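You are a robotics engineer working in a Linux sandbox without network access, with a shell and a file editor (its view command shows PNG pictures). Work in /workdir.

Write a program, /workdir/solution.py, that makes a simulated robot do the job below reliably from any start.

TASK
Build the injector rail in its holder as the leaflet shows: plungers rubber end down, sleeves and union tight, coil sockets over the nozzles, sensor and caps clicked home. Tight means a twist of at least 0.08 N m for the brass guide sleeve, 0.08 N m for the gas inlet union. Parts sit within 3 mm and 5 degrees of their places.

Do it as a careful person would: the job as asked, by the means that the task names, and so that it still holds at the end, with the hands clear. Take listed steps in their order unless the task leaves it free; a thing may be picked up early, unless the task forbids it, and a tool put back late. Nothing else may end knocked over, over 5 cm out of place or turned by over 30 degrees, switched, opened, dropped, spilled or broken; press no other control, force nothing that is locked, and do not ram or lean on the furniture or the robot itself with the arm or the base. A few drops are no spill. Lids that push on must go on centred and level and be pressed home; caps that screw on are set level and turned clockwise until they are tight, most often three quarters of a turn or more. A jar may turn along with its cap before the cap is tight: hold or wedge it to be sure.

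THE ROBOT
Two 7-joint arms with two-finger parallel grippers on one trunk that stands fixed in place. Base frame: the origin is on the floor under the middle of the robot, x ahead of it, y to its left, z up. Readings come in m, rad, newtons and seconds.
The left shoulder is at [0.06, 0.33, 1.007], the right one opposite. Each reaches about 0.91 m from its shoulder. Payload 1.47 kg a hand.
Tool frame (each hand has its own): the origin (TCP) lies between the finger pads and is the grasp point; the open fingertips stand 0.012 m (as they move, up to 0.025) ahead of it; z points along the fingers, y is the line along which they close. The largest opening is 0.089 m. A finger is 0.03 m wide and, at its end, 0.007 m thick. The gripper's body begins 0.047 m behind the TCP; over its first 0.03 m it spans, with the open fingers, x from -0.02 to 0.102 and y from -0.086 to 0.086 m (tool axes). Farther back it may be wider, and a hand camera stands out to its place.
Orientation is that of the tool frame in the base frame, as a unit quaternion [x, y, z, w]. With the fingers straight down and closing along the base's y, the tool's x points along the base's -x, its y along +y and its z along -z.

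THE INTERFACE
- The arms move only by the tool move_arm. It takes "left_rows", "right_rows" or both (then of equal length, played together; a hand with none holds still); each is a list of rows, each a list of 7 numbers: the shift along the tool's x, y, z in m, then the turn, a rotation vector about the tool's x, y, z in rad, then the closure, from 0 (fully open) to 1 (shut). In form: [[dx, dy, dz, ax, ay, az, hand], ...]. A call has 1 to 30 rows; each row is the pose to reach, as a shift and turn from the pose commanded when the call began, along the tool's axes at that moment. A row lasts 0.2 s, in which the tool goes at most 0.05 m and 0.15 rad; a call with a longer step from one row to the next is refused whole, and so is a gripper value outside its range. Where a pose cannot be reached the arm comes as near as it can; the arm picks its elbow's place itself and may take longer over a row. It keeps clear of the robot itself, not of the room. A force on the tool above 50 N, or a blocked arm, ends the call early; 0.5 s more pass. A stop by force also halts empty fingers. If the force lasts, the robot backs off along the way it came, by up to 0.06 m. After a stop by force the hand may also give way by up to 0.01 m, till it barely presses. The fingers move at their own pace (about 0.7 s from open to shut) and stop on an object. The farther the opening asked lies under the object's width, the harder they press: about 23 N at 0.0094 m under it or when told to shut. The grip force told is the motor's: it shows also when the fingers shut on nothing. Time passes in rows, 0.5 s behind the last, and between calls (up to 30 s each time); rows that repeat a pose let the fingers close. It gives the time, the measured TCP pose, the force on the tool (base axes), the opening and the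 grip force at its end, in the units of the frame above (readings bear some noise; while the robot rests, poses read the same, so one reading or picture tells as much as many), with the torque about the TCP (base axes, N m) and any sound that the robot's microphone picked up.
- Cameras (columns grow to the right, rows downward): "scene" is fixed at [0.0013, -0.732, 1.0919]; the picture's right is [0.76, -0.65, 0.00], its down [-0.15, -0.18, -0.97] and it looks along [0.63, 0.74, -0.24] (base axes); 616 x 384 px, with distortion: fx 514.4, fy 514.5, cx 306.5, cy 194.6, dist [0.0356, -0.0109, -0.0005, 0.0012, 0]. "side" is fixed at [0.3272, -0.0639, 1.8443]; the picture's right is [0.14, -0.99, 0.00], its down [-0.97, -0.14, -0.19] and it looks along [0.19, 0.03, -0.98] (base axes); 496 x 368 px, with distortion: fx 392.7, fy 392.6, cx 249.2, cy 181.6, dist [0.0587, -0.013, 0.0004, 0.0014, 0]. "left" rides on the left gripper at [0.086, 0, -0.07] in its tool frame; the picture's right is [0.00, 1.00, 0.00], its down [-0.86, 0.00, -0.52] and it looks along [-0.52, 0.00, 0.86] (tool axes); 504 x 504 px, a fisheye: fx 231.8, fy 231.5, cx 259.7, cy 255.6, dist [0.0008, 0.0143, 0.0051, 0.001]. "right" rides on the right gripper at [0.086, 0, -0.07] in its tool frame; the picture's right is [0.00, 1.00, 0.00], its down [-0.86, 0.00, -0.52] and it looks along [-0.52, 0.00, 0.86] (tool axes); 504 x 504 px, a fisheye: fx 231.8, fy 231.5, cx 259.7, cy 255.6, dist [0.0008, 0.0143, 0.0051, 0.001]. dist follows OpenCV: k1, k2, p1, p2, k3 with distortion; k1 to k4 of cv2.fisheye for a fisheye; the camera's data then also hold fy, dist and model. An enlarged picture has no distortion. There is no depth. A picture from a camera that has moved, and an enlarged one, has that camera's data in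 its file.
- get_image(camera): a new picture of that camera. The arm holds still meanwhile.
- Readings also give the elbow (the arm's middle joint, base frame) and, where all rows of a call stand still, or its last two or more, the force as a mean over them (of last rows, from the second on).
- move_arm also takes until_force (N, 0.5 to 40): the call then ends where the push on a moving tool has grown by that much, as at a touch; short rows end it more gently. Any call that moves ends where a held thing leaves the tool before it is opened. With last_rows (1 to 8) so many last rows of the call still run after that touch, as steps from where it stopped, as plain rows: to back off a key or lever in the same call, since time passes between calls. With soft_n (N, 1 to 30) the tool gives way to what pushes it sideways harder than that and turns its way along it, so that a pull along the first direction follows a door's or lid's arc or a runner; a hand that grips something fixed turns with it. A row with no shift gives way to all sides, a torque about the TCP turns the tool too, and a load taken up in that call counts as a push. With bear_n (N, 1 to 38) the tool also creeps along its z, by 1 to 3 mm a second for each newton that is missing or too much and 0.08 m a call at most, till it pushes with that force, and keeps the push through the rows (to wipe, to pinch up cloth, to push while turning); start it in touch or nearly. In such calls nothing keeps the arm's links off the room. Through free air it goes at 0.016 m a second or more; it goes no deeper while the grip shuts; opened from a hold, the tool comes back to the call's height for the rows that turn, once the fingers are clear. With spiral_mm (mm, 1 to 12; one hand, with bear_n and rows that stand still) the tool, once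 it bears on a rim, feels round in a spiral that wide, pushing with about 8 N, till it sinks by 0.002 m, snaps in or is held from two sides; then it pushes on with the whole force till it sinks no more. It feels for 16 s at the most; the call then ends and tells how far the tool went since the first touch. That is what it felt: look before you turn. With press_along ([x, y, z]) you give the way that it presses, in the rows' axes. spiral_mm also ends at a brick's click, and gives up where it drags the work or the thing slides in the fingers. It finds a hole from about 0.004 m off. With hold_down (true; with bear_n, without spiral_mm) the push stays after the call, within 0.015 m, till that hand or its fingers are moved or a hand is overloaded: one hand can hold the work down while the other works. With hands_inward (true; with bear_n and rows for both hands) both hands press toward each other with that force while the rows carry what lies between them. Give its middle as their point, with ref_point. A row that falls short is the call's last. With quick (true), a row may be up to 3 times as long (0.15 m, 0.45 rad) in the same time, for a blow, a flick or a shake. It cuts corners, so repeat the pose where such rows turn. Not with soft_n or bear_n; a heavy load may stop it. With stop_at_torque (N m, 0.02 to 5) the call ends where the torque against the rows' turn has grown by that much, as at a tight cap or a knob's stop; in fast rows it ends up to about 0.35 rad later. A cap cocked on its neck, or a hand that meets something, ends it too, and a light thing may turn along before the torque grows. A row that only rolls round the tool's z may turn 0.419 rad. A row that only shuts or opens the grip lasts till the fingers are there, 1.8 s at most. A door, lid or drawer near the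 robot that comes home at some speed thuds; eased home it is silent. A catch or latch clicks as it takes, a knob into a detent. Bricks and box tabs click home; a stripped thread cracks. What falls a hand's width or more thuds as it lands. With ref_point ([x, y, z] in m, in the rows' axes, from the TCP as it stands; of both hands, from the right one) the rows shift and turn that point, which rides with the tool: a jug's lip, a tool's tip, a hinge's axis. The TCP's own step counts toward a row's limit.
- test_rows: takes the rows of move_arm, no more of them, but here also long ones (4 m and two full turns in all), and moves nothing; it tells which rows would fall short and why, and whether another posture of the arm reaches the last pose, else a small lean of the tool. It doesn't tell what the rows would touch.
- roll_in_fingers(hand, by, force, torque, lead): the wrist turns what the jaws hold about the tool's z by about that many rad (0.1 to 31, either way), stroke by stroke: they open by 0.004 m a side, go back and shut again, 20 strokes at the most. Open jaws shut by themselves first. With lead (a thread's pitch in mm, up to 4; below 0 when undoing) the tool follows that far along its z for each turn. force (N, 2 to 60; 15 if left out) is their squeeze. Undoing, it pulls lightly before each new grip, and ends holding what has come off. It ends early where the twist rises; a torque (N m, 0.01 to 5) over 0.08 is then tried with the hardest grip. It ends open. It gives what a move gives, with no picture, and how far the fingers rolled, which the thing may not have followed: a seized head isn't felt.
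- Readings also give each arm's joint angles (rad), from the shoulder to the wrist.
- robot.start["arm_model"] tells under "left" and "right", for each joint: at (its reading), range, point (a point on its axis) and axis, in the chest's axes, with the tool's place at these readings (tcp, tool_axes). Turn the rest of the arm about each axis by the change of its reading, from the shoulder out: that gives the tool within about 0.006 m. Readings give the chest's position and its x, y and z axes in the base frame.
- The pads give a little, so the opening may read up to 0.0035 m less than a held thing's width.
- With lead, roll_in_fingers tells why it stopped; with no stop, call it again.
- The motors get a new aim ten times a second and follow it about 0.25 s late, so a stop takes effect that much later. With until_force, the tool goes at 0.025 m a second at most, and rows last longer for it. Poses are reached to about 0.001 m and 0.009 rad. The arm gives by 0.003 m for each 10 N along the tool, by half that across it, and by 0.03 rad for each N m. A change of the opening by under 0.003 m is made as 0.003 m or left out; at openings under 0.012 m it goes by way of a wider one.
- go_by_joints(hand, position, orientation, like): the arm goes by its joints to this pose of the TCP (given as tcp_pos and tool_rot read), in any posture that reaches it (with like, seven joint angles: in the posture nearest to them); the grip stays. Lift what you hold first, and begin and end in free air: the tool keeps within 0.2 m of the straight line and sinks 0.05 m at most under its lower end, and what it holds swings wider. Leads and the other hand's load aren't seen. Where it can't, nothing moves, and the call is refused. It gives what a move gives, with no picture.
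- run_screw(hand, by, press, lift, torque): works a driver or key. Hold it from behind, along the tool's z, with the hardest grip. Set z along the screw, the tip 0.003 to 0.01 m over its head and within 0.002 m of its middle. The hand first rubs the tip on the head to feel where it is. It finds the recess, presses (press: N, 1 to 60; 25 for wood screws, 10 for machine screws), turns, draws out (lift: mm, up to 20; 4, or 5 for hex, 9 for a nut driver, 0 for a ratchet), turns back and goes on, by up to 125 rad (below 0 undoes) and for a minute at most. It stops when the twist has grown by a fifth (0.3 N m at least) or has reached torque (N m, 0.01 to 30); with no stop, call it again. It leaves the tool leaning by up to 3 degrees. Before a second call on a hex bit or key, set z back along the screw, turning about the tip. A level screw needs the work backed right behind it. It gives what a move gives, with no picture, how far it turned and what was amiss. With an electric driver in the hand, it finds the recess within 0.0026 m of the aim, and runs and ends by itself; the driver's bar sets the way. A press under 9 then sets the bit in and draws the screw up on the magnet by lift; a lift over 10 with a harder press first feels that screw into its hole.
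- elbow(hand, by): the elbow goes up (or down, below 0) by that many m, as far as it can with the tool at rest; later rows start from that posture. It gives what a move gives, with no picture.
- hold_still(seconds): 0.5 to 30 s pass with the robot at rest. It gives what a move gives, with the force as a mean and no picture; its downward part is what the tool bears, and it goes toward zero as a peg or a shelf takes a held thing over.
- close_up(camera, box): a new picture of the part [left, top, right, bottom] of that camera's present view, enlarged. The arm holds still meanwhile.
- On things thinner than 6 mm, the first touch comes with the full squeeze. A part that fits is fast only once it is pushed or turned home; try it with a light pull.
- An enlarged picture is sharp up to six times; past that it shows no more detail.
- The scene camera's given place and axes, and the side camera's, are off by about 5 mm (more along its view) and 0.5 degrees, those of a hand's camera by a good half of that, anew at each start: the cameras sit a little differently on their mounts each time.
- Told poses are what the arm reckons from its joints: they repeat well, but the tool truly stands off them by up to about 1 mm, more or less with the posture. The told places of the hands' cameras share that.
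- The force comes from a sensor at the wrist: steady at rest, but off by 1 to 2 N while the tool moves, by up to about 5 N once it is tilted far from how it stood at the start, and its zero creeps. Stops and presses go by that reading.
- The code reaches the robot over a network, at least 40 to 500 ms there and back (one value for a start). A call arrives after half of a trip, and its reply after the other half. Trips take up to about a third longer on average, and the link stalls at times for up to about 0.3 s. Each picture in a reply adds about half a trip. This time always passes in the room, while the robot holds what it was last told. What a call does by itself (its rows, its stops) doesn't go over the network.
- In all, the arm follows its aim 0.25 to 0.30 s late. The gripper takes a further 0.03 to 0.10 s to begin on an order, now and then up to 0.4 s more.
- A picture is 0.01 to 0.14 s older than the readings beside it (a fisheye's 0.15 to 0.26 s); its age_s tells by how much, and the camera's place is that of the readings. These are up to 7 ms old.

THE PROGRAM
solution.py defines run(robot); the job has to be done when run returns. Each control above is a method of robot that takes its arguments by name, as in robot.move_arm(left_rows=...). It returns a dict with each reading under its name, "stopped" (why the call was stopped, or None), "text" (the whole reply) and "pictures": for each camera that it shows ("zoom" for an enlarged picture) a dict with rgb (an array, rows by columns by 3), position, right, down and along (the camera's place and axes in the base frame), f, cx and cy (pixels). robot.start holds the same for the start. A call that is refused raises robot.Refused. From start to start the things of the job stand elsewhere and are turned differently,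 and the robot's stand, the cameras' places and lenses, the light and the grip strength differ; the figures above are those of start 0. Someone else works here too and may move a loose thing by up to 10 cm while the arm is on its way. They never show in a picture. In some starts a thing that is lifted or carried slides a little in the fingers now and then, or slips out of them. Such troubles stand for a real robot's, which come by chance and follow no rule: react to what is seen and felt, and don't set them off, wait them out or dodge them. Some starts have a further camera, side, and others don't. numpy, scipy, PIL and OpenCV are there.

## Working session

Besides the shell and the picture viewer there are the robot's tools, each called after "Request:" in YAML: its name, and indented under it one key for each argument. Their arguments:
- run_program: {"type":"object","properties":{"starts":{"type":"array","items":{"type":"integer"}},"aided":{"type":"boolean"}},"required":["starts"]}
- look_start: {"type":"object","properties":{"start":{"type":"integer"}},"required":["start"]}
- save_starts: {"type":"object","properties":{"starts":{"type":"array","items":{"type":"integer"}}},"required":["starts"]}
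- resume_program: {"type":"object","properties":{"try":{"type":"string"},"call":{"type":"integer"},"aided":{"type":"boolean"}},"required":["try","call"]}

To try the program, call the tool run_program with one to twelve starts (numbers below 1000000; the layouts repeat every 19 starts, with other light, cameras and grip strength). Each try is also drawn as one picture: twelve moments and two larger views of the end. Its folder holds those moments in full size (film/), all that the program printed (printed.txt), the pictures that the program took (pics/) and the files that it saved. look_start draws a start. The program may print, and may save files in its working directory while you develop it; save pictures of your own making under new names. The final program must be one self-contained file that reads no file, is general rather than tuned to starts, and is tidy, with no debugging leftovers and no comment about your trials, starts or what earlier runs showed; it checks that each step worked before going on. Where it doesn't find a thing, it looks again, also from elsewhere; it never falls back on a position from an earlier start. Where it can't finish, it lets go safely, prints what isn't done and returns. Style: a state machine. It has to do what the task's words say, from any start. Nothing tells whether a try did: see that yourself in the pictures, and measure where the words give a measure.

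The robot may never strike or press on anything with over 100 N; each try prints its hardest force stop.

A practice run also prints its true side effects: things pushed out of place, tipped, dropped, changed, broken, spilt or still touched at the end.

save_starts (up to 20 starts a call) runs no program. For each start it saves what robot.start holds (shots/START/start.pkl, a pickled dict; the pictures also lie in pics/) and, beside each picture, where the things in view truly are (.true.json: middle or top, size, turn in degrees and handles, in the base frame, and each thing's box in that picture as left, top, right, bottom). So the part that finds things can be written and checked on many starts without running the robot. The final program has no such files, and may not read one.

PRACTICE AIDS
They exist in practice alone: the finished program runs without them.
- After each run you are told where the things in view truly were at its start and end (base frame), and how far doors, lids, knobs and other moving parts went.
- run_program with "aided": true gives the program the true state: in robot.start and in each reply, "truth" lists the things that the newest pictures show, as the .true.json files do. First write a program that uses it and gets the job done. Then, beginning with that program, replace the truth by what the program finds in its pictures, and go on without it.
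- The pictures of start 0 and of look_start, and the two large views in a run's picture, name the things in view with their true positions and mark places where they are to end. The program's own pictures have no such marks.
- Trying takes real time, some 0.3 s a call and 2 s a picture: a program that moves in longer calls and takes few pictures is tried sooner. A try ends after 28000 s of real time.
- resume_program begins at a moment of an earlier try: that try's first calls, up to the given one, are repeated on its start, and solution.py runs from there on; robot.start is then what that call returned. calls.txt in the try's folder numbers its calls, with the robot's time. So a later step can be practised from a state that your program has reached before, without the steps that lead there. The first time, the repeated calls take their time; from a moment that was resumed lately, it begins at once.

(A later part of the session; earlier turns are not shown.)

```bash
cd /workdir; cat src/f_scene.py
```

```text
# ---------------------------------------------------------------- what is where

ON_A_FLOOR = np.array([5 * MM, 5 * MM, 0.7 * MM, 0.003, 0.003, 0.2])
IN_A_SEAT = np.array([1 * MM, 1 * MM, 2 * MM, 0.02, 0.02, 0.2])
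IN_ANY_POSE = np.array([4 * MM, 4 * MM, 4 * MM, 0.15, 0.15, 0.2])
DOUBTFUL, LIKELY, SURE = 0.1, 0.2, 0.33


def upright_prism(mask, z0, z1):
    """The convex outline of a mask over the bench, as a solid between two heights."""
    hull = cv2.approxPolyDP(cv2.convexHull(cv2.findNonZero(mask.astype(np.uint8))), 2, True)[:, 0]
    return Solid(*(map_points(hull[:, 1], hull[:, 0]) / MM + UP * z for z in (z0, z1)))


class Scene:
    """The bench with the things on it. Its top is at z = 0."""

    def __init__(self):
        self.things = []
        self.bench = None
        self.seats = [Seat(step, place, self) for step in STEPS for place in step.places]

    def all(self, kind):
        return [thing for thing in self.things if thing.kind is kind]

    def missing(self):
        return [kind for kind in KINDS if len(self.all(kind)) < kind.count]

    def built(self):
        """The parts that are home, the rail first."""
        return [seat.part for seat in self.seats if seat.part]

    def loose(self):
        return [thing for thing in self.things if thing.kind in (RAIL, *SMALL_PARTS) and thing not in self.built()]

    def outline_bench(self, views):
        agreement = colour_map(views, ["bench"], 0.0)
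        top = cv2.morphologyEx((agreement > 0.5).astype(np.uint8), cv2.MORPH_OPEN, np.ones((9, 9)))
        self.bench = Shape(bench=[upright_prism(top, -1000, 1000)])

    def find_leaflet(self, views):
        """The leaflet is the broadest white on the bench; its foot is the straight edge that faces the robot."""
        agreement = colour_map(views, ["steel"], 0.0)
        rows, columns = np.nonzero(agreement > 0.2)
        paper = np.zeros(agreement.shape, np.uint8)
        paper[rows, columns] = self.bench.distance(map_points(rows, columns)) < 0
        paper = cv2.morphologyEx(cv2.morphologyEx(paper, cv2.MORPH_CLOSE, np.ones((5, 5))), cv2.MORPH_OPEN, np.ones((5, 5)))
        count, labels, sizes, _ = cv2.connectedComponentsWithStats(paper)
        if count < 2 or sizes[1:, cv2.CC_STAT_AREA].max() * MAP_PITCH ** 2 < 0.012:
            return
        paper = labels == 1 + np.argmax(sizes[1:, cv2.CC_STAT_AREA])
        rows = np.flatnonzero(paper.any(1))
        front = paper[rows].argmax(1)
        apart = len(rows) // 3
        slope = np.median((front[apart:] - front[:-apart]) / apart)
        offset = np.median(front - slope * rows)
        ends = rows[np.abs(front - slope * rows - offset) < 3][[0, -1]]
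        right, left = map_points(ends, slope * ends + offset)
        guess = Thing(LEAFLET, Pose((left + right) / 2, turn(UP * heading(right - left))))
        self.add(fit_edges(guess, views, ON_A_FLOOR, reach=12 * MM)[0], views)

    def outline_clutter(self, views):
        """Adds whatever large things the views have left unexplained, to keep clear of."""
        agreement = colour_map(views, ["bench"], 10 * MM)
        other = cv2.morphologyEx((agreement < -0.2).astype(np.uint8), cv2.MORPH_CLOSE, np.ones((5, 5)))
        count, labels = cv2.connectedComponents(cv2.morphologyEx(other, cv2.MORPH_OPEN, np.ones((27, 27))))
        for label in range(1, count):
            spread = other & cv2.dilate((labels == label).astype(np.uint8), np.ones((25, 25)))
            self.add(Thing(Kind("clutter", 0, Shape(spacing=5, steel=[upright_prism(spread, 0, 25)])), Pose()), views)

    def add(self, thing, views):
        self.things.append(thing)
        for view in views:
            view.explain(thing)

    def explain(self, views):
        """Blanks what the views show of known things and of the room round the bench."""
        for view in views:
            pixels = grid(*(np.arange(2, size, 4) for size in view.size[::-1]))[:, ::-1].astype(float)
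            beyond = (self.bench.distance(view.on_bench(pixels)) > -4 * MM).reshape(-1, (view.size[0] + 1) // 4)
            view.likeness[:, cv2.resize(beyond.astype(np.uint8), tuple(view.size)) > 0] = 0
            for thing in self.things:
                view.explain(thing)

    def forget_moved(self, views):
        """Drops the loose things in whose place the views show something else."""
        for thing in self.loose() + self.all(BLOCK):
            showing = [view for view in views if view.holds(view.project(thing.pose.to_world(thing.shape.corners))).all()]
            if len(showing) > 1 and colour_agreement(thing.shape, thing.pose, np.zeros((1, 3)), showing)[1][0] < -0.4:
                self.things.remove(thing)

    def floor(self, kind, rest, spot):
        """The height on which a part would rest at a spot."""
        floors = [0.0]
        for thing in self.things if kind in SMALL_PARTS else ():
            x, y, _ = np.abs(thing.pose.to_local(spot)) / MM
            if thing.kind is BLOCK and x < 90 and y < 26:
                slim = kind in (PLUNGER, SENSOR) and abs(rest.axis[2]) > 0.9
                in_hole = slim and np.hypot(np.subtract(BLOCK_HOLES, x), y).min() < 7
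                floors.append(BLOCK_HOLE_FLOOR + 2 * (kind is SENSOR) if in_hole else BLOCK_HEIGHT)
            elif thing.kind is RAIL and x < 120 and y < 17:
                floors.append(round(thing.pose.p[2] / MM) + RAIL_HEIGHT)
            elif thing.kind is HOLDER and x < 150 and y < 31.2:
                floors.append(HOLDER_FLOOR)
        return max(floors) * MM

    @staticmethod
    def hints(kind, rest, views):
        """Spots at which the views show a kind's colours, at the height that they have in this rest."""
        points, normals, colours = kind.shape.skin
        top = normals @ rest.R[2] > 0.4
        points = rest.to_world(points[top])
        width = points[:, :2].std(0).mean() / MAP_PITCH
        spots = []
        for lift in (0, 9 * MM) if kind is PLUNGER and rest is kind.rests[0] else (0,):
            agreement = colour_map(views, set(colours[top]), points[:, 2].mean() + lift)
            smooth = cv2.GaussianBlur(np.maximum(agreement, 0), (0, 0), 0.6 * width)
            peaks = (smooth == cv2.dilate(smooth, np.ones((2 * int(width) + 3,) * 2))) & (smooth > 0.2)
            coloured = map_points(*np.nonzero(agreement > 0.5))
            for spot in map_points(*np.nonzero(peaks))[np.argsort(-smooth[peaks])[:2 * kind.count + 2]]:
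                for _ in range(0 if kind in SMALL_PARTS else 4):
                    spot = np.vstack([spot, coloured[np.linalg.norm(coloured - spot, axis=1) < kind.shape.radius]]).mean(0)
                if all(np.linalg.norm(spot - other) > 5 * MM for other in spots):
                    spots.append(spot)
        return spots

    def guesses(self, kind, views):
        """Poses in which a kind's colours fit the views, with how much they account for; the best first."""
        guesses = []
        for rest in kind.rests:
            for spot in self.hints(kind, rest, views):
                near = views_of(spot + rest.to_world(kind.shape.corners), views, 6 if kind in SMALL_PARTS else 12)
                around = np.c_[grid(*[(-7 * MM, 0, 7 * MM)] * 2), np.zeros(9)] + spot
                yaws = [0.0] if kind.turned and abs(rest.axis[2]) > 0.9 else np.arange(18) * np.pi / 9
                for floor in {self.floor(kind, rest, point) for point in around}:
                    starts = [Pose(spot + UP * floor, turn(UP * yaw)) @ rest for yaw in yaws]
                    total, agreement, pose = match_colours(kind.shape, starts, near)
                    if agreement > 0.2:
                        guesses.append((total, Thing(kind, pose), rest, floor, near))
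        return sorted(guesses, key=lambda guess: -guess[0])

    def fitted(self, guess, views, spread):
        """How sure it is that the views show a guess, and the guess moved onto its edges."""
        thing, share = fit_edges(guess, views[:5], spread, reach=7 * MM + guess.shape.radius / 60, covers=self.things)
        agreement = colour_agreement(thing.shape, thing.pose, np.zeros((1, 3)), views)[1][0]
        return share * max(agreement, 0) ** 0.5, thing

    def finds_at_rest(self, kind, views):
        """Fitted things of a kind that rest on something level, each with how sure it is."""
        finds = []
        for total, guess, rest, floor, near in self.guesses(kind, views):
            if any(sureness > 0.3 and total < 0.75 * other_total and np.linalg.norm(other.middle - guess.middle) < 0.015
                   for sureness, other, other_total in finds):
                continue
            ways = 1 if kind.turned and abs(rest.axis[2]) > 0.9 else 4 if kind is COIL else 2
            for _ in range(ways):
                guess.pose = guess.pose.turned(turn(UP * 2 * np.pi / ways), guess.middle)
                sureness, thing = self.fitted(guess, near, ON_A_FLOOR)
                if abs(self.floor(kind, rest, thing.middle) - floor) < MM:
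                    finds.append((sureness, thing, total))
        return [find[:2] for find in finds]

    def finds_anyhow(self, kind, views):
        """Fitted things of a kind in any pose and at any height, for a part that has fallen onto something."""
        shape, heights = kind.shape, np.arange(6, 95, 8) * MM
        width = np.ptp(shape.corners, axis=0).min() / MAP_PITCH / 3
        maps = np.array([cv2.GaussianBlur(colour_map(views, set(shape.colours), height), (0, 0), width)
                         for height in heights])
        layer, row, column = np.unravel_index(np.argmax(maps), maps.shape)
        if maps.max() < 0.15:
            return []
        spot = map_points([row], [column])[0]
        coloured = map_points(*np.nonzero(maps[layer] > 0.6 * maps.max()))
        for _ in range(4):
            spot = coloured[np.linalg.norm(coloured - spot, axis=1) < shape.radius].mean(0)
        spot[2] = heights[layer] - (RAIL_HEIGHT / 2 * MM if kind is RAIL else 0)
        angles = grid(np.arange(12) * 30, np.arange(5) * 45, [0] if kind.turned else np.arange(4) * 90)
        turns = Rotation.from_euler("ZYZ", angles[(angles[:, 1] % 180 > 0) | (angles[:, 2] == 0)], True).as_matrix()
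        starts = [Pose(spot - axes @ shape.middle, axes) for axes in turns]
        shifts = grid(*[(-5 * MM, 0, 5 * MM)] * 3)
        starts.sort(key=lambda start: -colour_agreement(shape, start, shifts, views)[0].max())
        finds = [self.fitted(Thing(kind, match_colours(shape, [start], views, free=True)[2]), views, IN_ANY_POSE)
                 for start in starts[:24]]
        finds = [self.fitted(thing, views, IN_ANY_POSE) for _, thing in sorted(finds, key=lambda find: -find[0])[:5]]
        return [(0.9 * sureness, thing) for sureness, thing in finds if thing.bottom > -2 * MM]

    def search(self, views, kinds, least=LIKELY, anyhow=False):
        """Adds the missing things of these kinds that the explained views show at least so surely.
        Gives the places of finds that are less sure."""
        doubts = []
        for kind in (kind for kind in kinds if kind in self.missing()):
            finds = self.finds_at_rest(kind, views)
            if anyhow and not any(sureness > 0.55 for sureness, _ in finds):
                finds += self.finds_anyhow(kind, views)
            for sureness, thing in sorted(finds, key=lambda find: -find[0]):
                if sureness > least and kind in self.missing() and not self.overlaps(thing):
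                    thing.pose = right_way_round(thing, views_of(thing.middle[None], views, 6), self.things)
                    self.add(thing, views)
                elif sureness > DOUBTFUL:
                    doubts.append(thing.middle)
        return doubts

    def search_seats(self, views):
        """Adds missing parts that have fallen into an open seat of theirs."""
        first_open = next((seat.kind for seat in self.seats if not seat.part), None)
        for seat in self.seats:
            if (seat.kind is first_open and seat.kind in self.missing() and not seat.part
                    and not any(seat.holds(thing) for thing in self.loose())):
                spins = np.arange(18) * np.pi / 9 if seat.kind is COIL else [0.0]
                guesses = [Thing(seat.kind, seat.pose @ Pose(UP * height, turn(UP * spin)))
                           for height in np.linspace(seat.slack, seat.depth - 2 * MM, 4) for spin in spins]
                thing, share = max((fit_edges(guess, views, IN_A_SEAT * (1, 1, 1, 4, 4, 1), covers=self.things)
                                    for guess in guesses), key=lambda fit: fit[1])
                if share > 0.55:
                    self.add(thing, views)

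    def overlaps(self, thing):
        core = thing.middle + 0.7 * (thing.pose.to_world(thing.shape.cloud[::7]) - thing.middle)
        return any(other.shape.distance(other.pose.to_local(core)).min() < -MM for other in self.things
                   if other.kind is not BLOCK or thing.kind not in (PLUNGER, SENSOR))

    def blockers(self, shape, pose, margin, besides=()):
        """The things that come within a margin of a shape at this pose."""
        corners = pose.to_world(shape.corners)
        low, high = corners.min(0) - margin, corners.max(0) + margin
        for thing in self.things:
            if thing not in besides and np.linalg.norm(thing.middle - np.clip(thing.middle, low, high)) < thing.shape.radius:
                points = thing.pose.to_world(thing.shape.cloud)
                points = points[((points > low) & (points < high)).all(1)]
                if len(points) and shape.distance(pose.to_local(points)).min() < margin:
                    yield thing

    def fits(self, shape, pose, margin, besides=(), above_bench=0.8 * MM):
        return (pose.to_world(shape.corners)[:, 2].min() > above_bench
                and not any(self.blockers(shape, pose, margin, besides)))

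    def hand_fits(self, arm, tool, opening, margin, besides=(), above_bench=0.8 * MM):
        wrist = Pose(arm.posture(tool.p, tool.R)[3])
        return (self.fits(hand_shape(opening), tool, margin, besides, above_bench)
                and self.fits(WRIST, wrist, 10 * MM, above_bench=10 * MM))

    def has_room(self, shape, pose, moving):
        """Whether a shape would rest well within the bench and clear of all but the thing that is being moved."""
        return (self.bench.distance(pose.to_world(shape.corners)).max() < -0.02
                and not any(self.blockers(shape, pose, 0.02, [moving])))

    def free_spots(self, besides):
        """Spots on the near part of the bench, each with the room that there is round it."""
        spots = grid(np.arange(0.3, 0.7, 0.02), np.arange(-0.5, 0.51, 0.02), [0.0])
        room = -self.bench.distance(spots)
        for thing in self.things:
            if thing not in besides:
                points = thing.pose.to_world(thing.shape.cloud[::9])[:, :2]
                room = np.minimum(room, cKDTree(points).query(spots[:, :2])[0])
        return spots, room
```

```bash
cd /workdir; cat src/g_planner.py
```

```text
# ---------------------------------------------------------------- planning how to move a part

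LEANS = np.radians([0, 10, -10, 20, -20, 25, -25, 30, -30, 35, -35, 40, -40, 45, 50, 55, 60, 65, 70])
STANCES = np.vstack([grid(LEANS, [0], [0]), grid(np.radians([0, 5, -5, 10, -10]), np.array([-7, 7, -11, 11]) * MM, [0]),
                     grid(np.radians([0, 15, -15, 30, -30, 45, 60]), [0], [-0.2, 0.2, -0.4, 0.4])])
PAD_HALF_WIDTH, BITE = 15 * MM, 6 * MM
HAND_MARGIN, STANDOFF, HOVER = 1.8 * MM, 35 * MM, 16 * MM
UPRIGHT = np.radians(10)


@dataclass
class Grip:
    """A way to hold a part: which of its jaws, with the tool at this yaw, leaning with the camera up (or down),
    with the pads so far off the middle of the jaws, and turned from them by a skew that shutting takes out."""
    hand: Arm
    jaws: int
    yaw: float
    lean: float = 0.0
    offset: float = 0.0
    skew: float = 0.0
    opening: float = 0.0
    cost: float = 0.0

    def width(self, thing):
        """What the fingers have to span, which is more where they are not square to the thing."""
        closing, width, _ = thing.kind.jaws[self.jaws]
        slope = 0.0 if closing is None else abs(thing.pose.R[2] @ closing)
        return width + (max(slope - 0.12, 0) + abs(self.skew)) * 2 * PAD_HALF_WIDTH

    @property
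    def plain(self):
        return not self.offset and not self.skew

    def tool(self, thing):
        """Puts the pads' lowest corner under the middle of the jaws, and turns the yaw to suit the thing."""
        closing, width, middle = thing.kind.jaws[self.jaws]
        yaw = min(grip_yaws(thing, closing, self.yaw), key=lambda yaw: -np.cos(yaw - self.yaw), default=self.yaw)
        yaw += self.skew
        contact = thing.pose.to_world(middle)
        drop = np.clip(contact[2] - max(thing.bottom, 0) - 2.4 * MM, 2 * MM, BITE)
        slope, side = np.tan(abs(self.lean)) + 1e-6, 1 if self.lean >= 0 else -1
        aside = (min(drop / slope, 2 * PAD_HALF_WIDTH) - drop * slope) / 2
        axes = tool_axes(yaw) @ turn(EY * self.lean)
        corner = (-side * PAD_HALF_WIDTH, 0, finger_tip(width) - MM)
        return Pose(contact - UP * drop + level(yaw) * (side * aside + self.offset) - axes @ corner, axes)


@dataclass
class Transfer:
    """Takes a thing with a grip and brings it to a goal: its seat, or a spot on the bench on the way there."""
    thing: Thing
    grip: Grip
    goal: Pose
    tool_at_goal: Pose
    seat: Seat = None


def grip_yaws(thing, closing, first=0.0):
    """The yaws of the tool at which the fingers close level along a direction of the thing."""
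    if closing is None and abs(thing.pose.axis[2]) > np.cos(UPRIGHT):
        return first + np.arange(24) * np.pi / 12
    if closing is None:
        return heading(thing.pose.axis) + np.array([0, np.pi])
    direction = thing.pose.R @ closing
    return heading(direction) + np.array([-0.5, 0.5]) * np.pi if abs(direction[2]) < 0.6 else np.array([])


def quarter_turns_left(thing):
    return int(np.ceil((thing.tilt - UPRIGHT) / np.radians(115)))


def strain_under(hand, tools, lift):
    """The strain of a hand at these tool poses and a little over them."""
    places, axes = np.array([tool.p for tool in tools]), np.array([tool.R for tool in tools])
    return (hand.strain(places, axes) + hand.strain(places + UP * lift, axes)) / 2


class Planner:
    """Finds the first transfer of the shortest chain of them that gets a part to its seat."""

    def __init__(self, scene, hands):
        self.scene, self.hands = scene, hands
        self.banned = []
        self.moving = self.spots = self.room = None

    def next_transfer(self, seats):
        """A transfer toward filling one of these seats, which are all for the same kind; None if there is none."""
        loose = self.scene.loose()
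        parts = sorted((thing for thing in loose if thing.kind is seats[0].kind),
                       key=lambda part: min(np.linalg.norm(part.middle - hand.pose.p) for hand in self.hands))
        for seat in seats:
            for thing in self.scene.blockers(seat.kind.shape, seat.pose, 3 * MM):
                if seat.holds(thing) and (transfer := self.chain(thing, [seat], 0)):
                    return transfer
                in_the_way = thing in loose and thing.kind is not RAIL and not (thing in parts and len(seats) == 1)
                if in_the_way and not seat.covered and (transfer := self.put_aside(thing, seat)):
                    return transfer
        parts = [part for part in parts if not any(seat.covered and seat.holds(part) for seat in seats)]
        for relays in range(4):
            for part in parts:
                if transfer := self.chain(part, seats, relays):
                    return transfer
        for part in parts:
            for thing in self.scene.blockers(part.shape, part.pose, 50 * MM, [part]):
                if thing in loose and (transfer := self.put_aside(thing, seats[0])):
                    return transfer
        return None

    def begin(self, thing):
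        self.moving = thing
        self.spots, self.room = self.scene.free_spots([thing])

    def chain(self, part, seats, relays):
        self.begin(part)
        return self.first_link(part, seats, relays)

    def put_aside(self, thing, seat):
        self.begin(thing)
        return next(self.relays(thing, seat, raising=False), None)

    def first_link(self, thing, seats, relays):
        """The first transfer of a chain that has so many relays, or None."""
        if relays == 0:
            return self.to_seat(thing, seats)
        turns = quarter_turns_left(thing)
        nearest = min(seats, key=lambda seat: np.linalg.norm(seat.pose.p - thing.middle))
        for raising in [True] * (0 < turns <= relays) + [False] * (turns < relays):
            for transfer in self.relays(thing, nearest, raising):
                if self.first_link(Thing(thing.kind, transfer.goal).settled(), seats, relays - 1):
                    return transfer
        return None

    def is_banned(self, hand, tool):
        return any(hand is other and np.linalg.norm(tool.p - pose.p) < 0.02
                   and np.linalg.norm(turn_vector(tool.R.T @ pose.R)) < 0.3 for other, pose in self.banned)

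    def opening_for(self, grip, thing, tool):
        """How wide the fingers can be round a thing, coming from above; None if there is no room."""
        width = grip.width(thing)
        local = (tool.inverse() @ thing.pose).to_world(thing.shape.cloud)
        if self.is_banned(grip.hand, tool) or hand_shape(width + 3 * MM).distance(local).min() < 0.7 * MM:
            return None
        for play in (14 * MM, 8 * MM, 4.5 * MM):
            if all(self.scene.hand_fits(grip.hand, tool.shifted(UP * lift), opening, HAND_MARGIN, [self.moving])
                   for lift, opening in ((0, width + play), (0, width), (15 * MM, width + play))):
                return width + play
        return None

    def grips(self, thing, penalty):
        """The grips that the hands reach and have room for, the easiest first; penalty adds to their cost."""
        options = []
        for hand in self.hands:
            grips = [Grip(hand, jaws, yaw, *stance) for jaws, (closing, _, _) in enumerate(thing.kind.jaws)
                     for yaw in grip_yaws(thing, closing) for stance in STANCES]
            all_round = thing.kind.turned and abs(thing.pose.axis[2]) > np.cos(UPRIGHT)
            grips = [grip for grip in grips if penalty(grip) < np.inf and not (all_round and grip.skew)]
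            if grips and np.linalg.norm(thing.middle - hand.shoulder) < 0.93:
                tools, here = [grip.tool(thing) for grip in grips], hand.pose
                for grip, tool, strain in zip(grips, tools, strain_under(hand, tools, STANDOFF)):
                    awkward = ((thing.kind.jaws[grip.jaws][0] is UP) + 0.1 * grip.jaws + 0.6 * abs(grip.lean)
                               + 0.15 * abs(grip.offset) / MM + 6 * abs(grip.skew))
                    detour = np.linalg.norm(tool.p - here.p) + 0.05 * np.linalg.norm(turn_vector(tool.R.T @ here.R))
                    grip.cost = strain + awkward + detour + penalty(grip)
                    options.append((grip, tool))
        tight = []
        for grip, tool in sorted((pair for pair in options if pair[0].cost < np.inf), key=lambda pair: pair[0].cost):
            grip.opening = self.opening_for(grip, thing, tool)
            if grip.opening and grip.opening < grip.width(thing) + 7 * MM:
                tight.append((grip, tool))
            elif grip.opening:
                yield grip, tool
        yield from tight

    def seatings(self, hand, thing, seats, hold):
        """The ways in which a hand reaches the seats with a thing held so, as (cost, seat, tool); the easiest first."""
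        spins = np.arange(24) * np.pi / 12 if thing.kind.turned else [0]
        ways = [(seat, seat.pose @ Pose(R=turn(UP * spin)) @ hold.inverse()) for seat in seats for spin in spins]
        strains = strain_under(hand, [tool for _, tool in ways], seats[0].depth + HOVER)
        start = thing.pose @ hold.inverse()
        return sorted(((strain + 2 * np.linalg.norm(tool.p - hand.shoulder) + 0.1 * np.linalg.norm(turn_vector(tool.R.T @ start.R)),
                        seat, tool) for (seat, tool), strain in zip(ways, strains) if strain < np.inf), key=lambda way: way[0])

    def to_seat(self, thing, seats):
        """A transfer straight to a seat, with the fingers pointing down."""
        if thing.tilt > UPRIGHT:
            return None
        easiest, usable = {}, range(2 if thing.kind is COIL and seats[0].holds(thing) else 1)
        for hand in self.hands:
            grips = [Grip(hand, jaws, yaw) for jaws in usable for yaw in grip_yaws(thing, thing.kind.jaws[jaws][0])]
            holds = [grip.tool(thing).inverse() @ thing.pose for grip in grips[:1 if thing.kind.turned else None]]
            costs = [way[0] for hold in holds for way in self.seatings(hand, thing, seats, hold)]
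            easiest[hand] = min(costs, default=np.inf)

        def penalty(grip):
            return np.inf if grip.lean or not grip.plain or grip.jaws not in usable else easiest[grip.hand]

        for grip, tool in self.grips(thing, penalty):
            hold = tool.inverse() @ thing.pose
            for _, seat, there in self.seatings(grip.hand, thing, seats, hold) if easiest[grip.hand] < np.inf else ():
                if (not self.is_banned(grip.hand, there)
                        and self.scene.hand_fits(grip.hand, there, grip.width(thing) + 7 * MM, MM, [self.moving])):
                    return Transfer(thing, grip, there @ hold, there, seat)
            if thing.kind.turned:
                easiest[grip.hand] = np.inf
        return None

    def raised(self, thing, tool):
        """The turns about the closing direction that bring a held thing a quarter turn nearer to upright.
        The rail, and a slim part on its head, are only tilted until they will tip over by themselves."""
        if thing.kind is RAIL:
            return [turn(0.6 * turn_vector(shortest_turn(thing.pose.axis, UP)))]
        if abs(tool.R[:, 1] @ thing.pose.axis) > 0.2:
            return []
        if quarter_turns_left(thing) > 1:
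            return [turn(tool.R[:, 1] * side * (0.5 if thing.kind in (CAP, COIL) else 0.3) * np.pi) for side in (1, -1)]
        return [shortest_turn(thing.pose.axis, UP)]

    def put_downs(self, thing, grip, tool, swing, near, anyhow=False):
        """For each yaw, a transfer to the best free spot, with the thing swung; the easiest first.
        Unless it is to go down anyhow, it must not fall far from the fingers."""
        thing_there = Thing(thing.kind, thing.pose.turned(swing, thing.middle))
        shift = -thing_there.middle * (1, 1, 0) - UP * thing_there.bottom
        pose, tool = thing_there.pose.shifted(shift), tool.turned(swing, thing.middle).shifted(shift)
        lowest = tool.to_world(hand_shape(grip.width(thing)).corners)[:, 2].min()
        fall = max(0.0, 1.2 * MM - lowest)
        too_far = fall > {CAP: 10 * MM, COIL: 4 * MM}.get(thing.kind, 0.3 * MM)
        if (too_far or -tool.axis[2] < np.cos(LEANS[-1] + 0.03)) and not anyhow:
            return
        roomy = self.room > min(thing.shape.radius + 25 * MM, 0.06)
        spots = self.spots[roomy] + UP * fall
        detour = (2 * np.linalg.norm(spots - near, axis=1) + 0.7 * np.linalg.norm(spots - thing.middle, axis=1)
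                  - 8 * np.minimum(self.room[roomy] - thing.shape.radius, 0.06))
        options = []
        for yaw in np.arange(-6, 6) * np.pi / 6:
            spin = turn(UP * yaw)
            costs = detour + 0.08 * abs(yaw) + grip.hand.strain(spots + spin @ tool.p, spin @ tool.R)
            order = np.argsort(costs)[:np.isfinite(costs).sum()]
            if len(order):
                options.append((costs[order[0]], [Pose(spots[i], spin) for i in order[:40:4]]))
        for _, places in sorted(options, key=lambda option: option[0]):
            for place in places:
                there = place @ tool
                if (not self.is_banned(grip.hand, there) and self.scene.has_room(thing.shape, place @ pose, self.moving)
                        and self.scene.hand_fits(grip.hand, there, grip.width(thing) + 14 * MM, 8 * MM, [self.moving])):
                    yield Transfer(thing, grip, place @ pose, there)
                    break

    def relays(self, thing, seat, raising):
        """Transfers to spots on the bench before a seat, which raise the thing or keep its tilt."""
        def penalty(grip):
            if not raising:
                return 0.0
            lean = abs(grip.lean)
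            return np.inf if lean < least_lean or not grip.plain else 1.2 * abs(lean - best_lean) - 0.6 * lean

        least_lean, best_lean = np.radians({RAIL: (0, 0), CAP: (62, 70)}.get(thing.kind, (22, 45)))
        near = np.array([min(seat.pose.p[0] - 0.13, 0.47), 0.7 * seat.pose.p[1], 0])
        served = set()
        for grip, tool in self.grips(thing, penalty):
            for swing in () if grip.hand in served else self.raised(thing, tool) if raising else [np.eye(3)]:
                for transfer in islice(self.put_downs(thing, grip, tool, swing, near), 3 if thing.kind.turned else 12):
                    served.add(grip.hand)
                    yield transfer
            if len(served) == len(self.hands):
                return
```

```bash
cd /workdir; cat src/h_hand.py
```

```text
# ---------------------------------------------------------------- what a hand can do

CLEARANCES, DETOURS, TRAVEL_MARGIN = (0.065, 0.09, 0.115, 0.16), (0, 0.06, 0.15, 0.25), 12 * MM
FAINT, SEEN, WELL_SEEN = 0.2, 0.45, 0.72
IN_THE_FINGERS = np.array([1 * MM, 0.4 * MM, 1.5 * MM, 0.008, 0.04, 0.01])
BOLTED = np.array([2 * MM, 2 * MM, 1 * MM, 0.001, 0.001, 0.004])
PARK = (0.3, 0.52, 0.32, 1.3, 0, 0)
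# Where the left hand goes to see its half of the bench: x, y, z, yaw and the lean about x and y. The right mirrors it.
SURVEY = (
    (0.40, 0.12, 0.28, 0.5, 0, 0), (0.55, 0.06, 0.28, 0.1, 0, 0), (0.62, 0.12, 0.28, 0.3, 0, -0.15),
    (0.68, 0.32, 0.28, 0.4, 0, -0.15), (0.64, 0.44, 0.28, 0.9, 0, 0), (0.45, 0.42, 0.28, 0.8, 0, 0),
    (0.46, 0.42, 0.24, 1.9, 0.35, 0), (0.42, 0.40, 0.28, 3.0, 0, 0), (0.55, 0.42, 0.28, 4.4, 0, 0),
    (0.50, 0.22, 0.24, 4.6, -0.35, 0), (0.42, 0.14, 0.28, 3.4, 0, 0), (0.45, 0.25, 0.24, 2.0, 0, 0.3),
    (0.52, 0.28, 0.28, 0.8, 0, 0))


class NoWay(Setback):
    """A hand cannot get to a goal."""


class Lost(Setback):
    """A part is not where it was."""

    def __init__(self, thing, how):
        super().__init__(f"a {thing.kind.name} {how}")
        self.thing = thing


class Slipped(Lost):
    """A part has left the fingers."""


class Hand(Arm):
    """An arm at work in the scene, with its camera and the load that it holds."""

    def __init__(self, robot, hand, readings, scene):
        super().__init__(robot, hand, readings)
        self.scene, self.eye = scene, Eye(self, robot.start["pictures"][hand])
        self.load = self.hold = self.load_width = None
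        self.sounds = ""

    def call(self, control, **arguments):
        reply = super().call(control, **arguments)
        self.sounds += reply.get("heard") or ""
        if self.load:
            self.load.pose = self.pose @ self.hold
            if self.width < 0.6 * self.load_width:
                dropped, self.load = self.load, None
                raise Slipped(dropped, "slipped out of the fingers")
        return reply

    # ------------------------------------------------------------ moving through free air

    def go(self, *goals):
        step = 0.03 if self.load else 0.045
        reply = self.follow(self.route(goals), step)
        if not reply["stopped"] and not self.is_at(goals[-1]) and np.linalg.norm(self.pose.p - goals[-1].p) < 0.02:
            reply = self.follow(self.route(goals[-1:]), step)
        if reply["stopped"] or not self.is_at(goals[-1]):
            raise Setback(f"the {self.hand} hand did not get to its goal: {reply['stopped'] or 'out of reach'}")

    def lowest(self, tool):
        """The height of the lowest point of the hand and its load at a tool pose."""
        corners = hand_shape(self.width).corners
        if self.load:
            corners = np.vstack([corners, self.hold.to_world(self.load.shape.corners)])
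        return tool.to_world(corners)[:, 2].min()

    def raised(self, tool, clearance):
        """The pose over a tool pose that is so far clear of the bench, drawn in as far as the arm needs it."""
        tool = tool.shifted(UP * max(0.0, clearance - self.lowest(tool)))
        while self.posture(tool.p, tool.R)[0] < 0.005:
            tool = tool.shifted(unit((self.shoulder - tool.p) * (1, 1, 0)) * 3 * MM)
        return tool

    def clears(self, tool, margin=TRAVEL_MARGIN):
        return (self.scene.hand_fits(self, tool, self.width, margin, [self.load])
                and (not self.load or self.scene.fits(self.load.shape, tool @ self.hold, margin, [self.load])))

    def drawn_in(self, tool, distance, clearance):
        """A pose nearer to the robot, where the leaflet is out of the way; the nearer, the less it leans."""
        yaw, lean = yaw_and_lean(tool.R)
        place = tool.p - EX * np.clip(tool.p[0] - 0.4, 0, distance)
        return self.raised(Pose(place, tool_axes(yaw, lean * (1 - distance / DETOURS[-1]))), clearance)

    def way_to(self, goal):
        """The corners of a way up, across and down to a goal that is clear and that the joints allow, or None."""
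        for detour in DETOURS:
            for clearance in CLEARANCES:
                up, over = (self.raised(pose, clearance) for pose in (self.pose, goal))
                corners = [up, *(self.drawn_in(end, detour, clearance) for end in (up, over) if detour), over, goal]
                across = [up, *between(up, self.route(corners[:-1])[1:], 0.025)]
                if all(self.lowest(pose) > 0.8 * CLEARANCES[0] and self.clears(pose) for pose in across):
                    if self.can_follow(self.route(corners)):
                        return corners
                    break
        return None

    def hub(self, tool):
        """The pose high over the bench's near side that leads to a tool pose, with the fingers down."""
        foot = self.shoulder * (1, 1, 0)
        outward = unit(np.array([max(tool.p[0], 0.5), tool.p[1], 0]) - foot)
        return Pose(foot + 0.42 * outward + 0.25 * UP, tool_axes(yaw_and_lean(tool.R)[0]))

    def swing_to(self, station):
        """Gets well clear of the bench, then goes by the joints to a station as high, which untwists the arm."""
        if self.lowest(self.pose) < CLEARANCES[-1]:
            hub = self.hub(self.pose)
            if corners := self.way_to(hub):
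                self.go(*corners)
            else:
                self.feel(self.raised(self.pose, CLEARANCES[-1]), Pose(hub.p, self.pose.R), force=8, step=5 * MM)
        if self.lowest(self.pose) < CLEARANCES[-2]:
            raise NoWay(f"the {self.hand} hand cannot get clear of the bench")
        self.go_by_joints(station)

    def travel(self, goal):
        """Goes to a goal; where there is no way from here, from a fresh posture."""
        here = self.pose
        if np.linalg.norm((goal.p - here.p)[:2]) < 8 * MM and np.linalg.norm(turn_vector(here.R.T @ goal.R)) < 0.2:
            return self.go(goal)
        corners = self.way_to(goal)
        if not corners:
            self.swing_to(self.hub(goal))
            corners = self.way_to(goal)
        if not corners:
            raise NoWay(f"the {self.hand} hand finds no free way")
        return self.go(*corners)

    def station(self, x, y, z, yaw, lean_x, lean_y):
        return Pose((x, y * self.side, z), tool_axes(yaw * self.side, (lean_x * self.side, lean_y, 0)))

    def park(self):
        """Goes to the side of the bench and untwists the arm."""
        station = self.station(*PARK)
        if not self.is_at(station) and (corners := self.way_to(station)):
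            self.go(*corners)
        if self.twist > 0.3 or not self.is_at(station):
            self.swing_to(station)

    def rise(self, height):
        """Goes straight up, as far as the arm reaches."""
        self.follow([self.pose.shifted(UP * max(height, 0))], 0.015)

    # ------------------------------------------------------------ touching

    def feel(self, *goals, force, step=4 * MM):
        """Moves gently through the goals and tells whether a touch has ended the move."""
        return bool(self.follow(goals, step, until_force=force)["stopped"])

    def spiral(self, force):
        """Feels round for the hole on whose rim the load bears, and pushes the load in."""
        self.call("move_arm", **self.rows([self.pose] * 3), bear_n=force, spiral_mm=3.5)

    def grasp(self, thing, grip):
        """Shuts the fingers, which centre the thing and square it."""
        closing, width, middle = thing.kind.jaws[grip.jaws]
        self.set_opening(0.0)
        if not width - 2.5 * MM < self.width < grip.width(thing) + (8 if thing.askew else 2.5) * MM:
            self.set_opening(grip.opening)
            raise Lost(thing, "is not between the fingers")
        hold = self.pose.inverse() @ thing.pose
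        if (thing.askew or grip.skew) and self.width < width + MM:
            across = EY - hold.axis * hold.axis[1] if closing is None else hold.R @ closing
            hold = hold.turned(shortest_turn(across, EY * np.sign(across[1])), hold.to_world(middle))
        self.hold = hold.shifted(-EY * hold.to_world(middle)[1])
        self.load, self.load_width = thing, self.width

    def release(self, play):
        self.load = None
        self.set_opening(self.load_width + play)
        if abs(self.pose.R[2, 1]) > 0.5:
            self.follow([self.pose @ Pose(-UP * STANDOFF)], 5 * MM)

    # ------------------------------------------------------------ looking

    def survey(self, shift):
        views = []
        for station in SURVEY:
            self.go(self.station(*station).shifted(shift))
            views.append(self.eye.wide_view())
        return views

    def views_round(self, spot, radius):
        """Pictures of the bench round a spot, from three sides or as near to them as the hand gets."""
        inward, views = unit((self.shoulder - spot) * (1, 1, 0)), []
        for swing in (-1.3, 0, 1.3):
            tools = [Pose(spot * (1, 1, 0) + UP * 0.2 + inward * back, tool_axes(heading(inward) + swing))
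                     for back in (*np.arange(0, 0.4, 0.02), -0.05, -0.1, -0.15)]
            for tool in islice((tool for tool in tools if self.strain(tool.p, tool.R) < 1 and self.clears(tool)), 1):
                with suppress(NoWay):
                    self.travel(tool)
                    views.append(self.eye.close_view(spot, radius))
        return views

    def look_at(self, thing, border=10 * MM):
        return self.eye.close_view(thing.middle, thing.shape.radius + border)

    def measure(self, thing, views, spread=None, starts=None, axes=np.eye(3), reach=5 * MM):
        """Updates a thing's pose from the best of the starts, if the views show it; tells whether they do."""
        if spread is None:
            spread = IN_ANY_POSE / 2 if thing.askew else ON_A_FLOOR
        covers, best, best_share = [other for other in self.scene.things if other is not thing], None, 0.0
        for start in starts or [thing.pose]:
            fitted, share = fit_edges(Thing(thing.kind, start), views, spread, axes, reach, covers)
            if share > best_share + 0.02:
                best, best_share = fitted, share
            if best_share > WELL_SEEN:
                break
        if best_share > SEEN:
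            thing.pose = best.pose
        return best_share > SEEN

    def turn_round(self, thing, views):
        """Corrects a thing that was taken the wrong way round, and tells whether it was."""
        before, thing.pose = thing.pose, right_way_round(thing, views, self.scene.things)
        return thing.pose is not before

    def measure_load(self, views):
        """Finds how the load sits in the fingers, where it may have slid or swung; tells whether it is seen."""
        tool, load = self.pose, self.load
        pads = tool.to_world(UP * (finger_tip(self.width) - 8 * MM))
        starts = [load.pose.turned(turn(tool.R[:, 1] * swing), pads).shifted(tool.axis * slide * MM)
                  for swing in (0, 0.2, -0.2) for slide in (0, 6, -6, 12)]
        seen = self.measure(load, views, IN_THE_FINGERS, starts, tool.R, 4 * MM)
        self.hold = tool.inverse() @ load.pose
        return seen

    def measure_work(self, views):
        """Updates where the holder and all that is built in it stand, as this hand sees them."""
        work = [*self.scene.built(), *self.scene.all(HOLDER)]
        riders = [part for part in work[1:-1] if views_of(part.pose.to_world(part.shape.corners), views, 1)]
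        covers = [thing for thing in self.scene.things if thing not in (work[0], *riders)]
        fitted, share = fit_edges(work[0], views, BOLTED, reach=5 * MM, covers=covers, riders=riders)
        motion = fitted.pose @ work[0].pose.inverse()
        seen = share > (FAINT if fitted.kind is HOLDER else SEEN)
        for thing in work if seen else ():
            thing.pose = motion @ thing.pose
        return seen
```

```bash
cd /workdir; cat src/i_job.py src/z_run.py
```

```text
# ---------------------------------------------------------------- the job

TIGHTENING_TWIST, THREAD_PITCH = 0.13, 1.5
MOST_SETBACKS, MOST_TRANSFERS = 40, 130
SEARCH_SPOTS = grid((0.42, 0.6, 0.78), np.arange(-0.45, 0.46, 0.18), [0.0])
SWEEP_SHIFTS = ((0, 0, 0), (0.07, 0.09, 0), (-0.05, -0.09, 0))
TROUBLES = (Setback, ArithmeticError, LookupError, ValueError, cv2.error)


class State(Enum):
    SURVEY = auto()
    PLAN = auto()
    SEARCH = auto()
    APPROACH = auto()
    GRASP = auto()
    PUT_DOWN = auto()
    ALIGN = auto()
    INSERT = auto()
    FASTEN = auto()
    VERIFY = auto()
    RECOVER = auto()
    INSPECT = auto()
    FINISH = auto()
    DONE = auto()


class Job:
    """The state machine. Each state is a method of the same name, which gives the next state."""

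    def __init__(self, robot):
        self.robot, self.scene, readings = robot, Scene(), dict(robot.start)
        self.hands = [Hand(robot, hand, readings, self.scene) for hand in HANDS]
        self.planner = Planner(self.scene, self.hands)
        self.state, self.hand = State.SURVEY, self.hands[0]
        self.transfer = self.last_seen = None
        self.fastened = False
        self.setbacks = self.transfers = self.sweeps = self.inspections = 0

    def advance(self):
        """Runs the present state. After a setback the job recovers, unless there have been too many."""
        try:
            self.state = getattr(self, self.state.name.lower())()
        except (*TROUBLES, self.robot.Refused) as trouble:
            print(f"{self.state.name.lower()}: {trouble}")
            self.learn_from(trouble)
            self.state = State.RECOVER if self.setbacks < MOST_SETBACKS else State.FINISH

    def learn_from(self, trouble):
        """Forgets where a lost part was, and bans the pose that did not work, unless a part merely slipped."""
        self.setbacks += 1
        if isinstance(trouble, Lost):
            self.scene.things = [thing for thing in self.scene.things if thing is not trouble.thing]
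            self.last_seen = trouble.thing.middle
        if isinstance(trouble, Slipped):
            return
        if self.state in (State.APPROACH, State.GRASP):
            self.planner.banned.append((self.hand, self.transfer.grip.tool(self.transfer.thing)))
        elif self.state in (State.PUT_DOWN, State.ALIGN):
            self.planner.banned.append((self.hand, self.transfer.tool_at_goal))

    def use(self, hand):
        """Clears the bench for one hand, and has that hand start out in an easy posture."""
        if hand is not self.hand or hand.twist > 0.8:
            self.hand.park()
            self.hand = hand

    # ------------------------------------------------------------ finding out what to do

    def survey(self):
        """Calibrates the cameras and finds all things on the bench."""
        scene, views = self.scene, []
        scene.things.clear()
        for hand in self.hands:
            hand.park()
        for self.hand in self.hands:
            own = self.hand.survey(-0.015 * min(self.setbacks, 4) * EX)
            self.hand.park()
            self.hand.eye.calibrate(own)
            views += own
        scene.outline_bench(views)
        scene.find_leaflet(views)
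        scene.explain(views)
        scene.search(views, (HOLDER, BLOCK, RAIL))
        scene.outline_clutter(views)
        scene.search(views, SMALL_PARTS)
        if not scene.all(HOLDER) or not scene.all(LEAFLET):
            scene.bench = None
            raise Setback("the holder or the leaflet is not to be seen")
        self.last_seen = scene.all(HOLDER)[0].middle
        return State.SEARCH

    def look_round(self, spot, border):
        """Looks for the missing parts round a spot, and gives the places of doubtful finds."""
        scene = self.scene
        self.use(min(self.hands, key=lambda hand: np.linalg.norm(spot - hand.shoulder) - 0.1 * (hand is self.hand)))
        self.hand.closure = 0.0
        views = self.hand.views_round(spot, max(kind.shape.radius for kind in scene.missing()) + border)
        if not views:
            return []
        scene.forget_moved(views)
        scene.explain(views)
        scene.search_seats(views)
        return scene.search(views, KINDS, SURE - 0.04 * self.sweeps, anyhow=True)

    def search(self):
        """Looks for missing parts, first where one was last seen and then ever farther from there.
        A doubtful find gets a closer look."""
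        spots = SEARCH_SPOTS + SWEEP_SHIFTS[self.sweeps] if self.sweeps < len(SWEEP_SHIFTS) else []
        spots, examined = sorted(spots, key=lambda spot: np.linalg.norm(spot - self.last_seen)), []
        for spot in [self.last_seen * (1, 1, 0), *spots]:
            for doubt in self.look_round(spot, 0.12)[:3] if self.scene.missing() else ():
                if self.scene.missing() and all(np.linalg.norm(doubt - other) > 0.03 for other in examined):
                    examined.append(doubt)
                    self.look_round(doubt, 0.04)
        if not self.scene.missing() or not spots:
            return State.PLAN
        self.sweeps += 1
        return State.SEARCH

    def plan(self):
        """Chooses the next transfer for the first step of the leaflet that is not done."""
        seats = [seat for seat in self.scene.seats if not seat.part]
        if not seats:
            return State.INSPECT
        self.transfers += 1
        self.transfer = self.planner.next_transfer([seat for seat in seats if seat.kind is seats[0].kind])
        if self.transfers < MOST_TRANSFERS and self.transfer:
            return State.APPROACH
        if self.transfers < MOST_TRANSFERS and self.planner.banned:
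            self.planner.banned.clear()
            return State.PLAN
        print(f"There is no way to bring a {seats[0].kind.name} to its seat.")
        return State.FINISH

    # ------------------------------------------------------------ taking a part and putting it down

    def approach(self):
        """Goes over the part and measures it and its neighbours afresh."""
        part, grip = self.transfer.thing, self.transfer.grip
        self.use(hand := grip.hand)
        planned = grip.tool(part)
        hand.closure = closure_for(grip.opening)
        hand.travel(planned.shifted(UP * STANDOFF))
        neighbours = list(self.scene.blockers(hand_shape(grip.opening), planned, 8 * MM, [part]))
        views = [hand.look_at(part, 35 * MM if neighbours else 10 * MM)]
        if not hand.measure(part, views):
            raise Lost(part, "is not where it was")
        if hand.turn_round(part, views):
            return State.PLAN
        if any(thing.kind is HOLDER or thing in self.scene.built() for thing in neighbours):
            hand.measure_work(views)
        for thing in neighbours:
            if thing.kind is BLOCK or thing in self.scene.loose():
                hand.measure(thing, views)
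        self.planner.begin(part)
        grip.opening = self.planner.opening_for(grip, part, grip.tool(part))
        if grip.opening:
            return State.GRASP
        self.planner.banned.append((hand, planned))
        return State.PLAN

    def grasp(self):
        """Lowers the fingers round the part, shuts them and lifts it, unless it is in its seat already."""
        hand, part, grip, seat = self.hand, self.transfer.thing, self.transfer.grip, self.transfer.seat
        tool = grip.tool(part)
        hand.closure, hand.sounds = closure_for(grip.opening), ""
        hand.feel(tool.shifted(UP * 0.8 * STANDOFF), tool, force=6, step=5 * MM)
        if not hand.is_at(tool):
            raise Setback(f"something is in the way of the fingers at a {part.kind.name}")
        hand.measure(part, [hand.look_at(part)])
        hand.grasp(part, grip)
        if seat and seat.holds(part):
            return State.INSERT
        hand.rise(STANDOFF)
        return State.ALIGN if seat else State.PUT_DOWN

    def put_down(self):
        """Sets the load on its spot on the bench, lets go and makes sure that it stays as it was set."""
        hand, part, goal = self.hand, self.hand.load, self.transfer.goal
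        hand.travel(self.transfer.tool_at_goal.shifted(UP * 0.025))
        seen = hand.measure_load([hand.look_at(part)])
        tool = hand.pose.turned(shortest_turn(part.pose.R @ goal.R[2], UP), part.middle)
        tool = tool.shifted(-UP * hand.lowest(tool))
        hand.feel(tool.shifted(UP * 8 * MM), tool.shifted(-UP * 3 * MM), force=4, step=3 * MM)
        if hand.lowest(hand.pose) > 2 * MM:
            hand.feel(tool.shifted(-UP * 3 * MM), force=6, step=3 * MM)
        if seen and hand.lowest(hand.pose) > 3 * MM:
            raise Setback(f"something is in the way under a {part.kind.name}")
        hand.release(14 * MM)
        part.pose = part.settled().pose
        hand.rise(STANDOFF)
        views = [hand.look_at(part)]
        if not hand.measure(part, views):
            raise Lost(part, "did not stay as it was set down")
        hand.turn_round(part, views)
        return State.PLAN

    # ------------------------------------------------------------ fitting a part

    def tool_over_seat(self, height):
        return self.transfer.seat.pose_for(self.hand.load, height) @ self.hand.hold.inverse()

    def check_load(self, views):
        if not self.hand.measure_load(views):
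            raise Setback(f"the {self.hand.load.kind.name} cannot be made out in the fingers")

    def views_of_seat(self):
        """Pictures of the part together with what it goes into."""
        hand, part, seat = self.hand, self.transfer.thing, self.transfer.seat
        mouth = seat.pose.p + UP * min(seat.depth, 16 * MM)
        views = [hand.eye.close_view((mouth + 2 * part.middle) / 3, part.shape.radius + 18 * MM)]
        if seat.kind is RAIL:
            views.append(hand.eye.close_view(part.middle + hand.pose.R[:, 0] * 0.1, 0.045))
        return views

    def measure_holder(self):
        """The rail would hide its holder, so the hand measures that from beside it."""
        hand, holder = self.hand, self.scene.all(HOLDER)[0]
        hand.travel(hand.raised(self.transfer.tool_at_goal.shifted(-0.08 * EX), CLEARANCES[0]))
        views = [hand.eye.close_view(holder.middle + hand.pose.R[:, 0] * along, 0.07) for along in (0.11, 0.02, -0.08)]
        if not hand.measure_work(views):
            raise Setback("the holder cannot be made out")

    def align(self):
        """Brings the load over its seat, correcting by the camera on the way down."""
        hand, seat = self.hand, self.transfer.seat
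        if seat.kind is RAIL:
            self.measure_holder()
        hand.travel(self.transfer.tool_at_goal.shifted(UP * (seat.depth + HOVER)))
        for look in range(4):
            views = self.views_of_seat()
            self.check_load(views)
            if seat.kind is not RAIL and not hand.measure_work(views):
                raise Setback(f"the seat of the {seat.name} cannot be made out")
            aside, _, angle = seat.misses(hand.load)
            if look and aside < 1.5 * MM and angle < np.radians(1.5):
                return State.INSERT
            tool = self.tool_over_seat(seat.depth + 5 * MM)
            hand.go(Pose((*tool.p[:2], max(tool.p[2], hand.pose.p[2])), tool.R), tool)
        raise Setback(f"the {seat.name} does not come to rest over its seat")

    def insert(self):
        """Lowers the load into its seat; where it catches on a rim, feels round for the way in."""
        hand, part, seat = self.hand, self.hand.load, self.transfer.seat
        start = self.tool_over_seat(min(seat.misses(part)[1], seat.depth + 2 * MM))
        touched = hand.feel(start, self.tool_over_seat(seat.slack - 4 * MM), force=5)
        tolerance = min(3 * MM, (seat.depth - seat.slack) / 4.5)
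        for _ in range(5):
            self.check_load([hand.look_at(part)])
            left = seat.misses(part)[1] - seat.slack
            if left < tolerance:
                return State.FASTEN
            if touched:
                hand.spiral(8)
                touched, tolerance = False, max(tolerance, 2 * MM)
            else:
                hand.rise(2 * MM)
                touched = hand.feel(hand.pose.shifted(-UP * (left + 6 * MM)), force=5)
        raise Setback(f"the {seat.name} does not go in")

    def fasten(self):
        """Screws or clicks the part home, and lets go of it."""
        hand, part, seat = self.hand, self.hand.load, self.transfer.seat
        self.fastened = {"screw": self.screw_tight, "click": self.click_home, None: lambda: True}[seat.fastening]()
        hand.release(7 * MM)
        part.pose = seat.pose_for(part)
        hand.rise(part.top + 12 * MM - hand.lowest(hand.pose))
        return State.VERIFY

    def screw_tight(self):
        self.hand.load = None
        for twist in (TIGHTENING_TWIST, TIGHTENING_TWIST, 0.1):
            reply = self.hand.call("roll_in_fingers", hand=self.hand.hand, by=25.0, torque=twist, lead=THREAD_PITCH)
            if reply["stopped"]:
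                return "rose" in reply["stopped"]
        return False

    def click_home(self):
        """Presses ever harder until the click is heard: first with the part held, then on its top."""
        hand, part = self.hand, self.hand.load

        def press(*forces):
            for force in forces:
                if "snap" not in hand.sounds:
                    hand.feel(hand.pose.shifted(-UP * 0.02), force=force, step=2 * MM)
            return "snap" in hand.sounds

        if press(15, 22):
            return True
        hand.release(7 * MM)
        part.pose = self.transfer.seat.pose_for(part, self.transfer.seat.slack)
        hand.rise(part.top + 8 * MM - hand.lowest(hand.pose))
        hand.set_opening(0.0)
        hand.go(Pose((*part.middle[:2], part.top + finger_tip(0.0) + 4 * MM), hand.pose.R))
        clicked = press(15, 24, 33)
        hand.rise(8 * MM)
        return clicked

    def is_home(self, seat, part, views):
        """Measures a part in its seat and tells whether it sits as it should."""
        spins = (0, 0.35, 0.7) if seat.fastening == "screw" else (0,)
        starts = [seat.pose_for(part, height) @ Pose(R=turn(UP * spin)) for height in (0, 5 * MM) for spin in spins]
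        if not self.hand.measure(part, views, IN_A_SEAT, starts, reach=4 * MM):
            seat.part = None
            raise Lost(part, "is not in its seat")
        self.hand.turn_round(part, views)
        aside, height, angle = seat.misses(part)
        return aside < seat.play and abs(height) < 2 * MM and angle < np.radians(2 if seat.kind is RAIL else 3.5)

    def verify(self):
        part, seat = self.transfer.thing, self.transfer.seat
        views = self.views_of_seat()
        if seat.kind is not RAIL:
            self.hand.measure_work(views)
        if not self.is_home(seat, part, views) or not self.fastened:
            raise Setback(f"the {seat.name} is not home")
        seat.take(part)
        return State.PLAN

    def inspect(self):
        """Looks over the finished rail; a part that does not sit as it should is fitted anew."""
        self.inspections += 1
        rail = self.scene.all(RAIL)[0]
        self.hand.closure = 0.0
        views = self.hand.views_round(rail.middle, rail.shape.radius)
        self.hand.measure_work(views)
        for seat in self.scene.seats:
            if seat.kind in (COIL, CAP, SENSOR, UNION) and not self.is_home(seat, seat.part, views):
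                print(f"inspect: the {seat.name} has shifted")
                seat.part = None
        return State.PLAN if len(self.scene.built()) < len(self.scene.seats) and self.inspections < 3 else State.FINISH

    # ------------------------------------------------------------ when things go wrong, and at the end

    def recover(self):
        """Backs off; a part that is still held goes back onto the bench for a fresh grip."""
        hand = self.hand
        hand.rise(3 * MM)
        hand.feel(hand.pose.shifted(UP * max(0.0, 0.1 - hand.lowest(hand.pose))), force=8, step=5 * MM)
        if self.scene.bench is None:
            return State.SURVEY
        if not hand.load:
            return State.SEARCH
        self.planner.begin(load := hand.load)
        for swing, anyhow in ((load.settling, False), (np.eye(3), True)):
            for self.transfer in self.planner.put_downs(load, self.transfer.grip, hand.pose, swing, load.middle, anyhow):
                return State.PUT_DOWN
        return State.FINISH

    def finish(self):
        """Lets go safely, takes the hands clear and says what is not done."""
        hand = self.hand
        with suppress(*TROUBLES, self.robot.Refused):
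            if hand.load:
                hand.feel(hand.pose.shifted(-UP * (hand.lowest(hand.pose) + 2 * MM)), force=4)
                hand.release(14 * MM)
                hand.rise(2 * STANDOFF)
        with suppress(*TROUBLES, self.robot.Refused):
            hand.park()
        undone = [seat.name for seat in self.scene.seats if not seat.part]
        print("Not done: " + ", ".join(undone) if undone else "The injector rail is built.")
        return State.DONE


def run(robot):
    job = Job(robot)
    while job.state is not State.DONE:
        job.advance()
```

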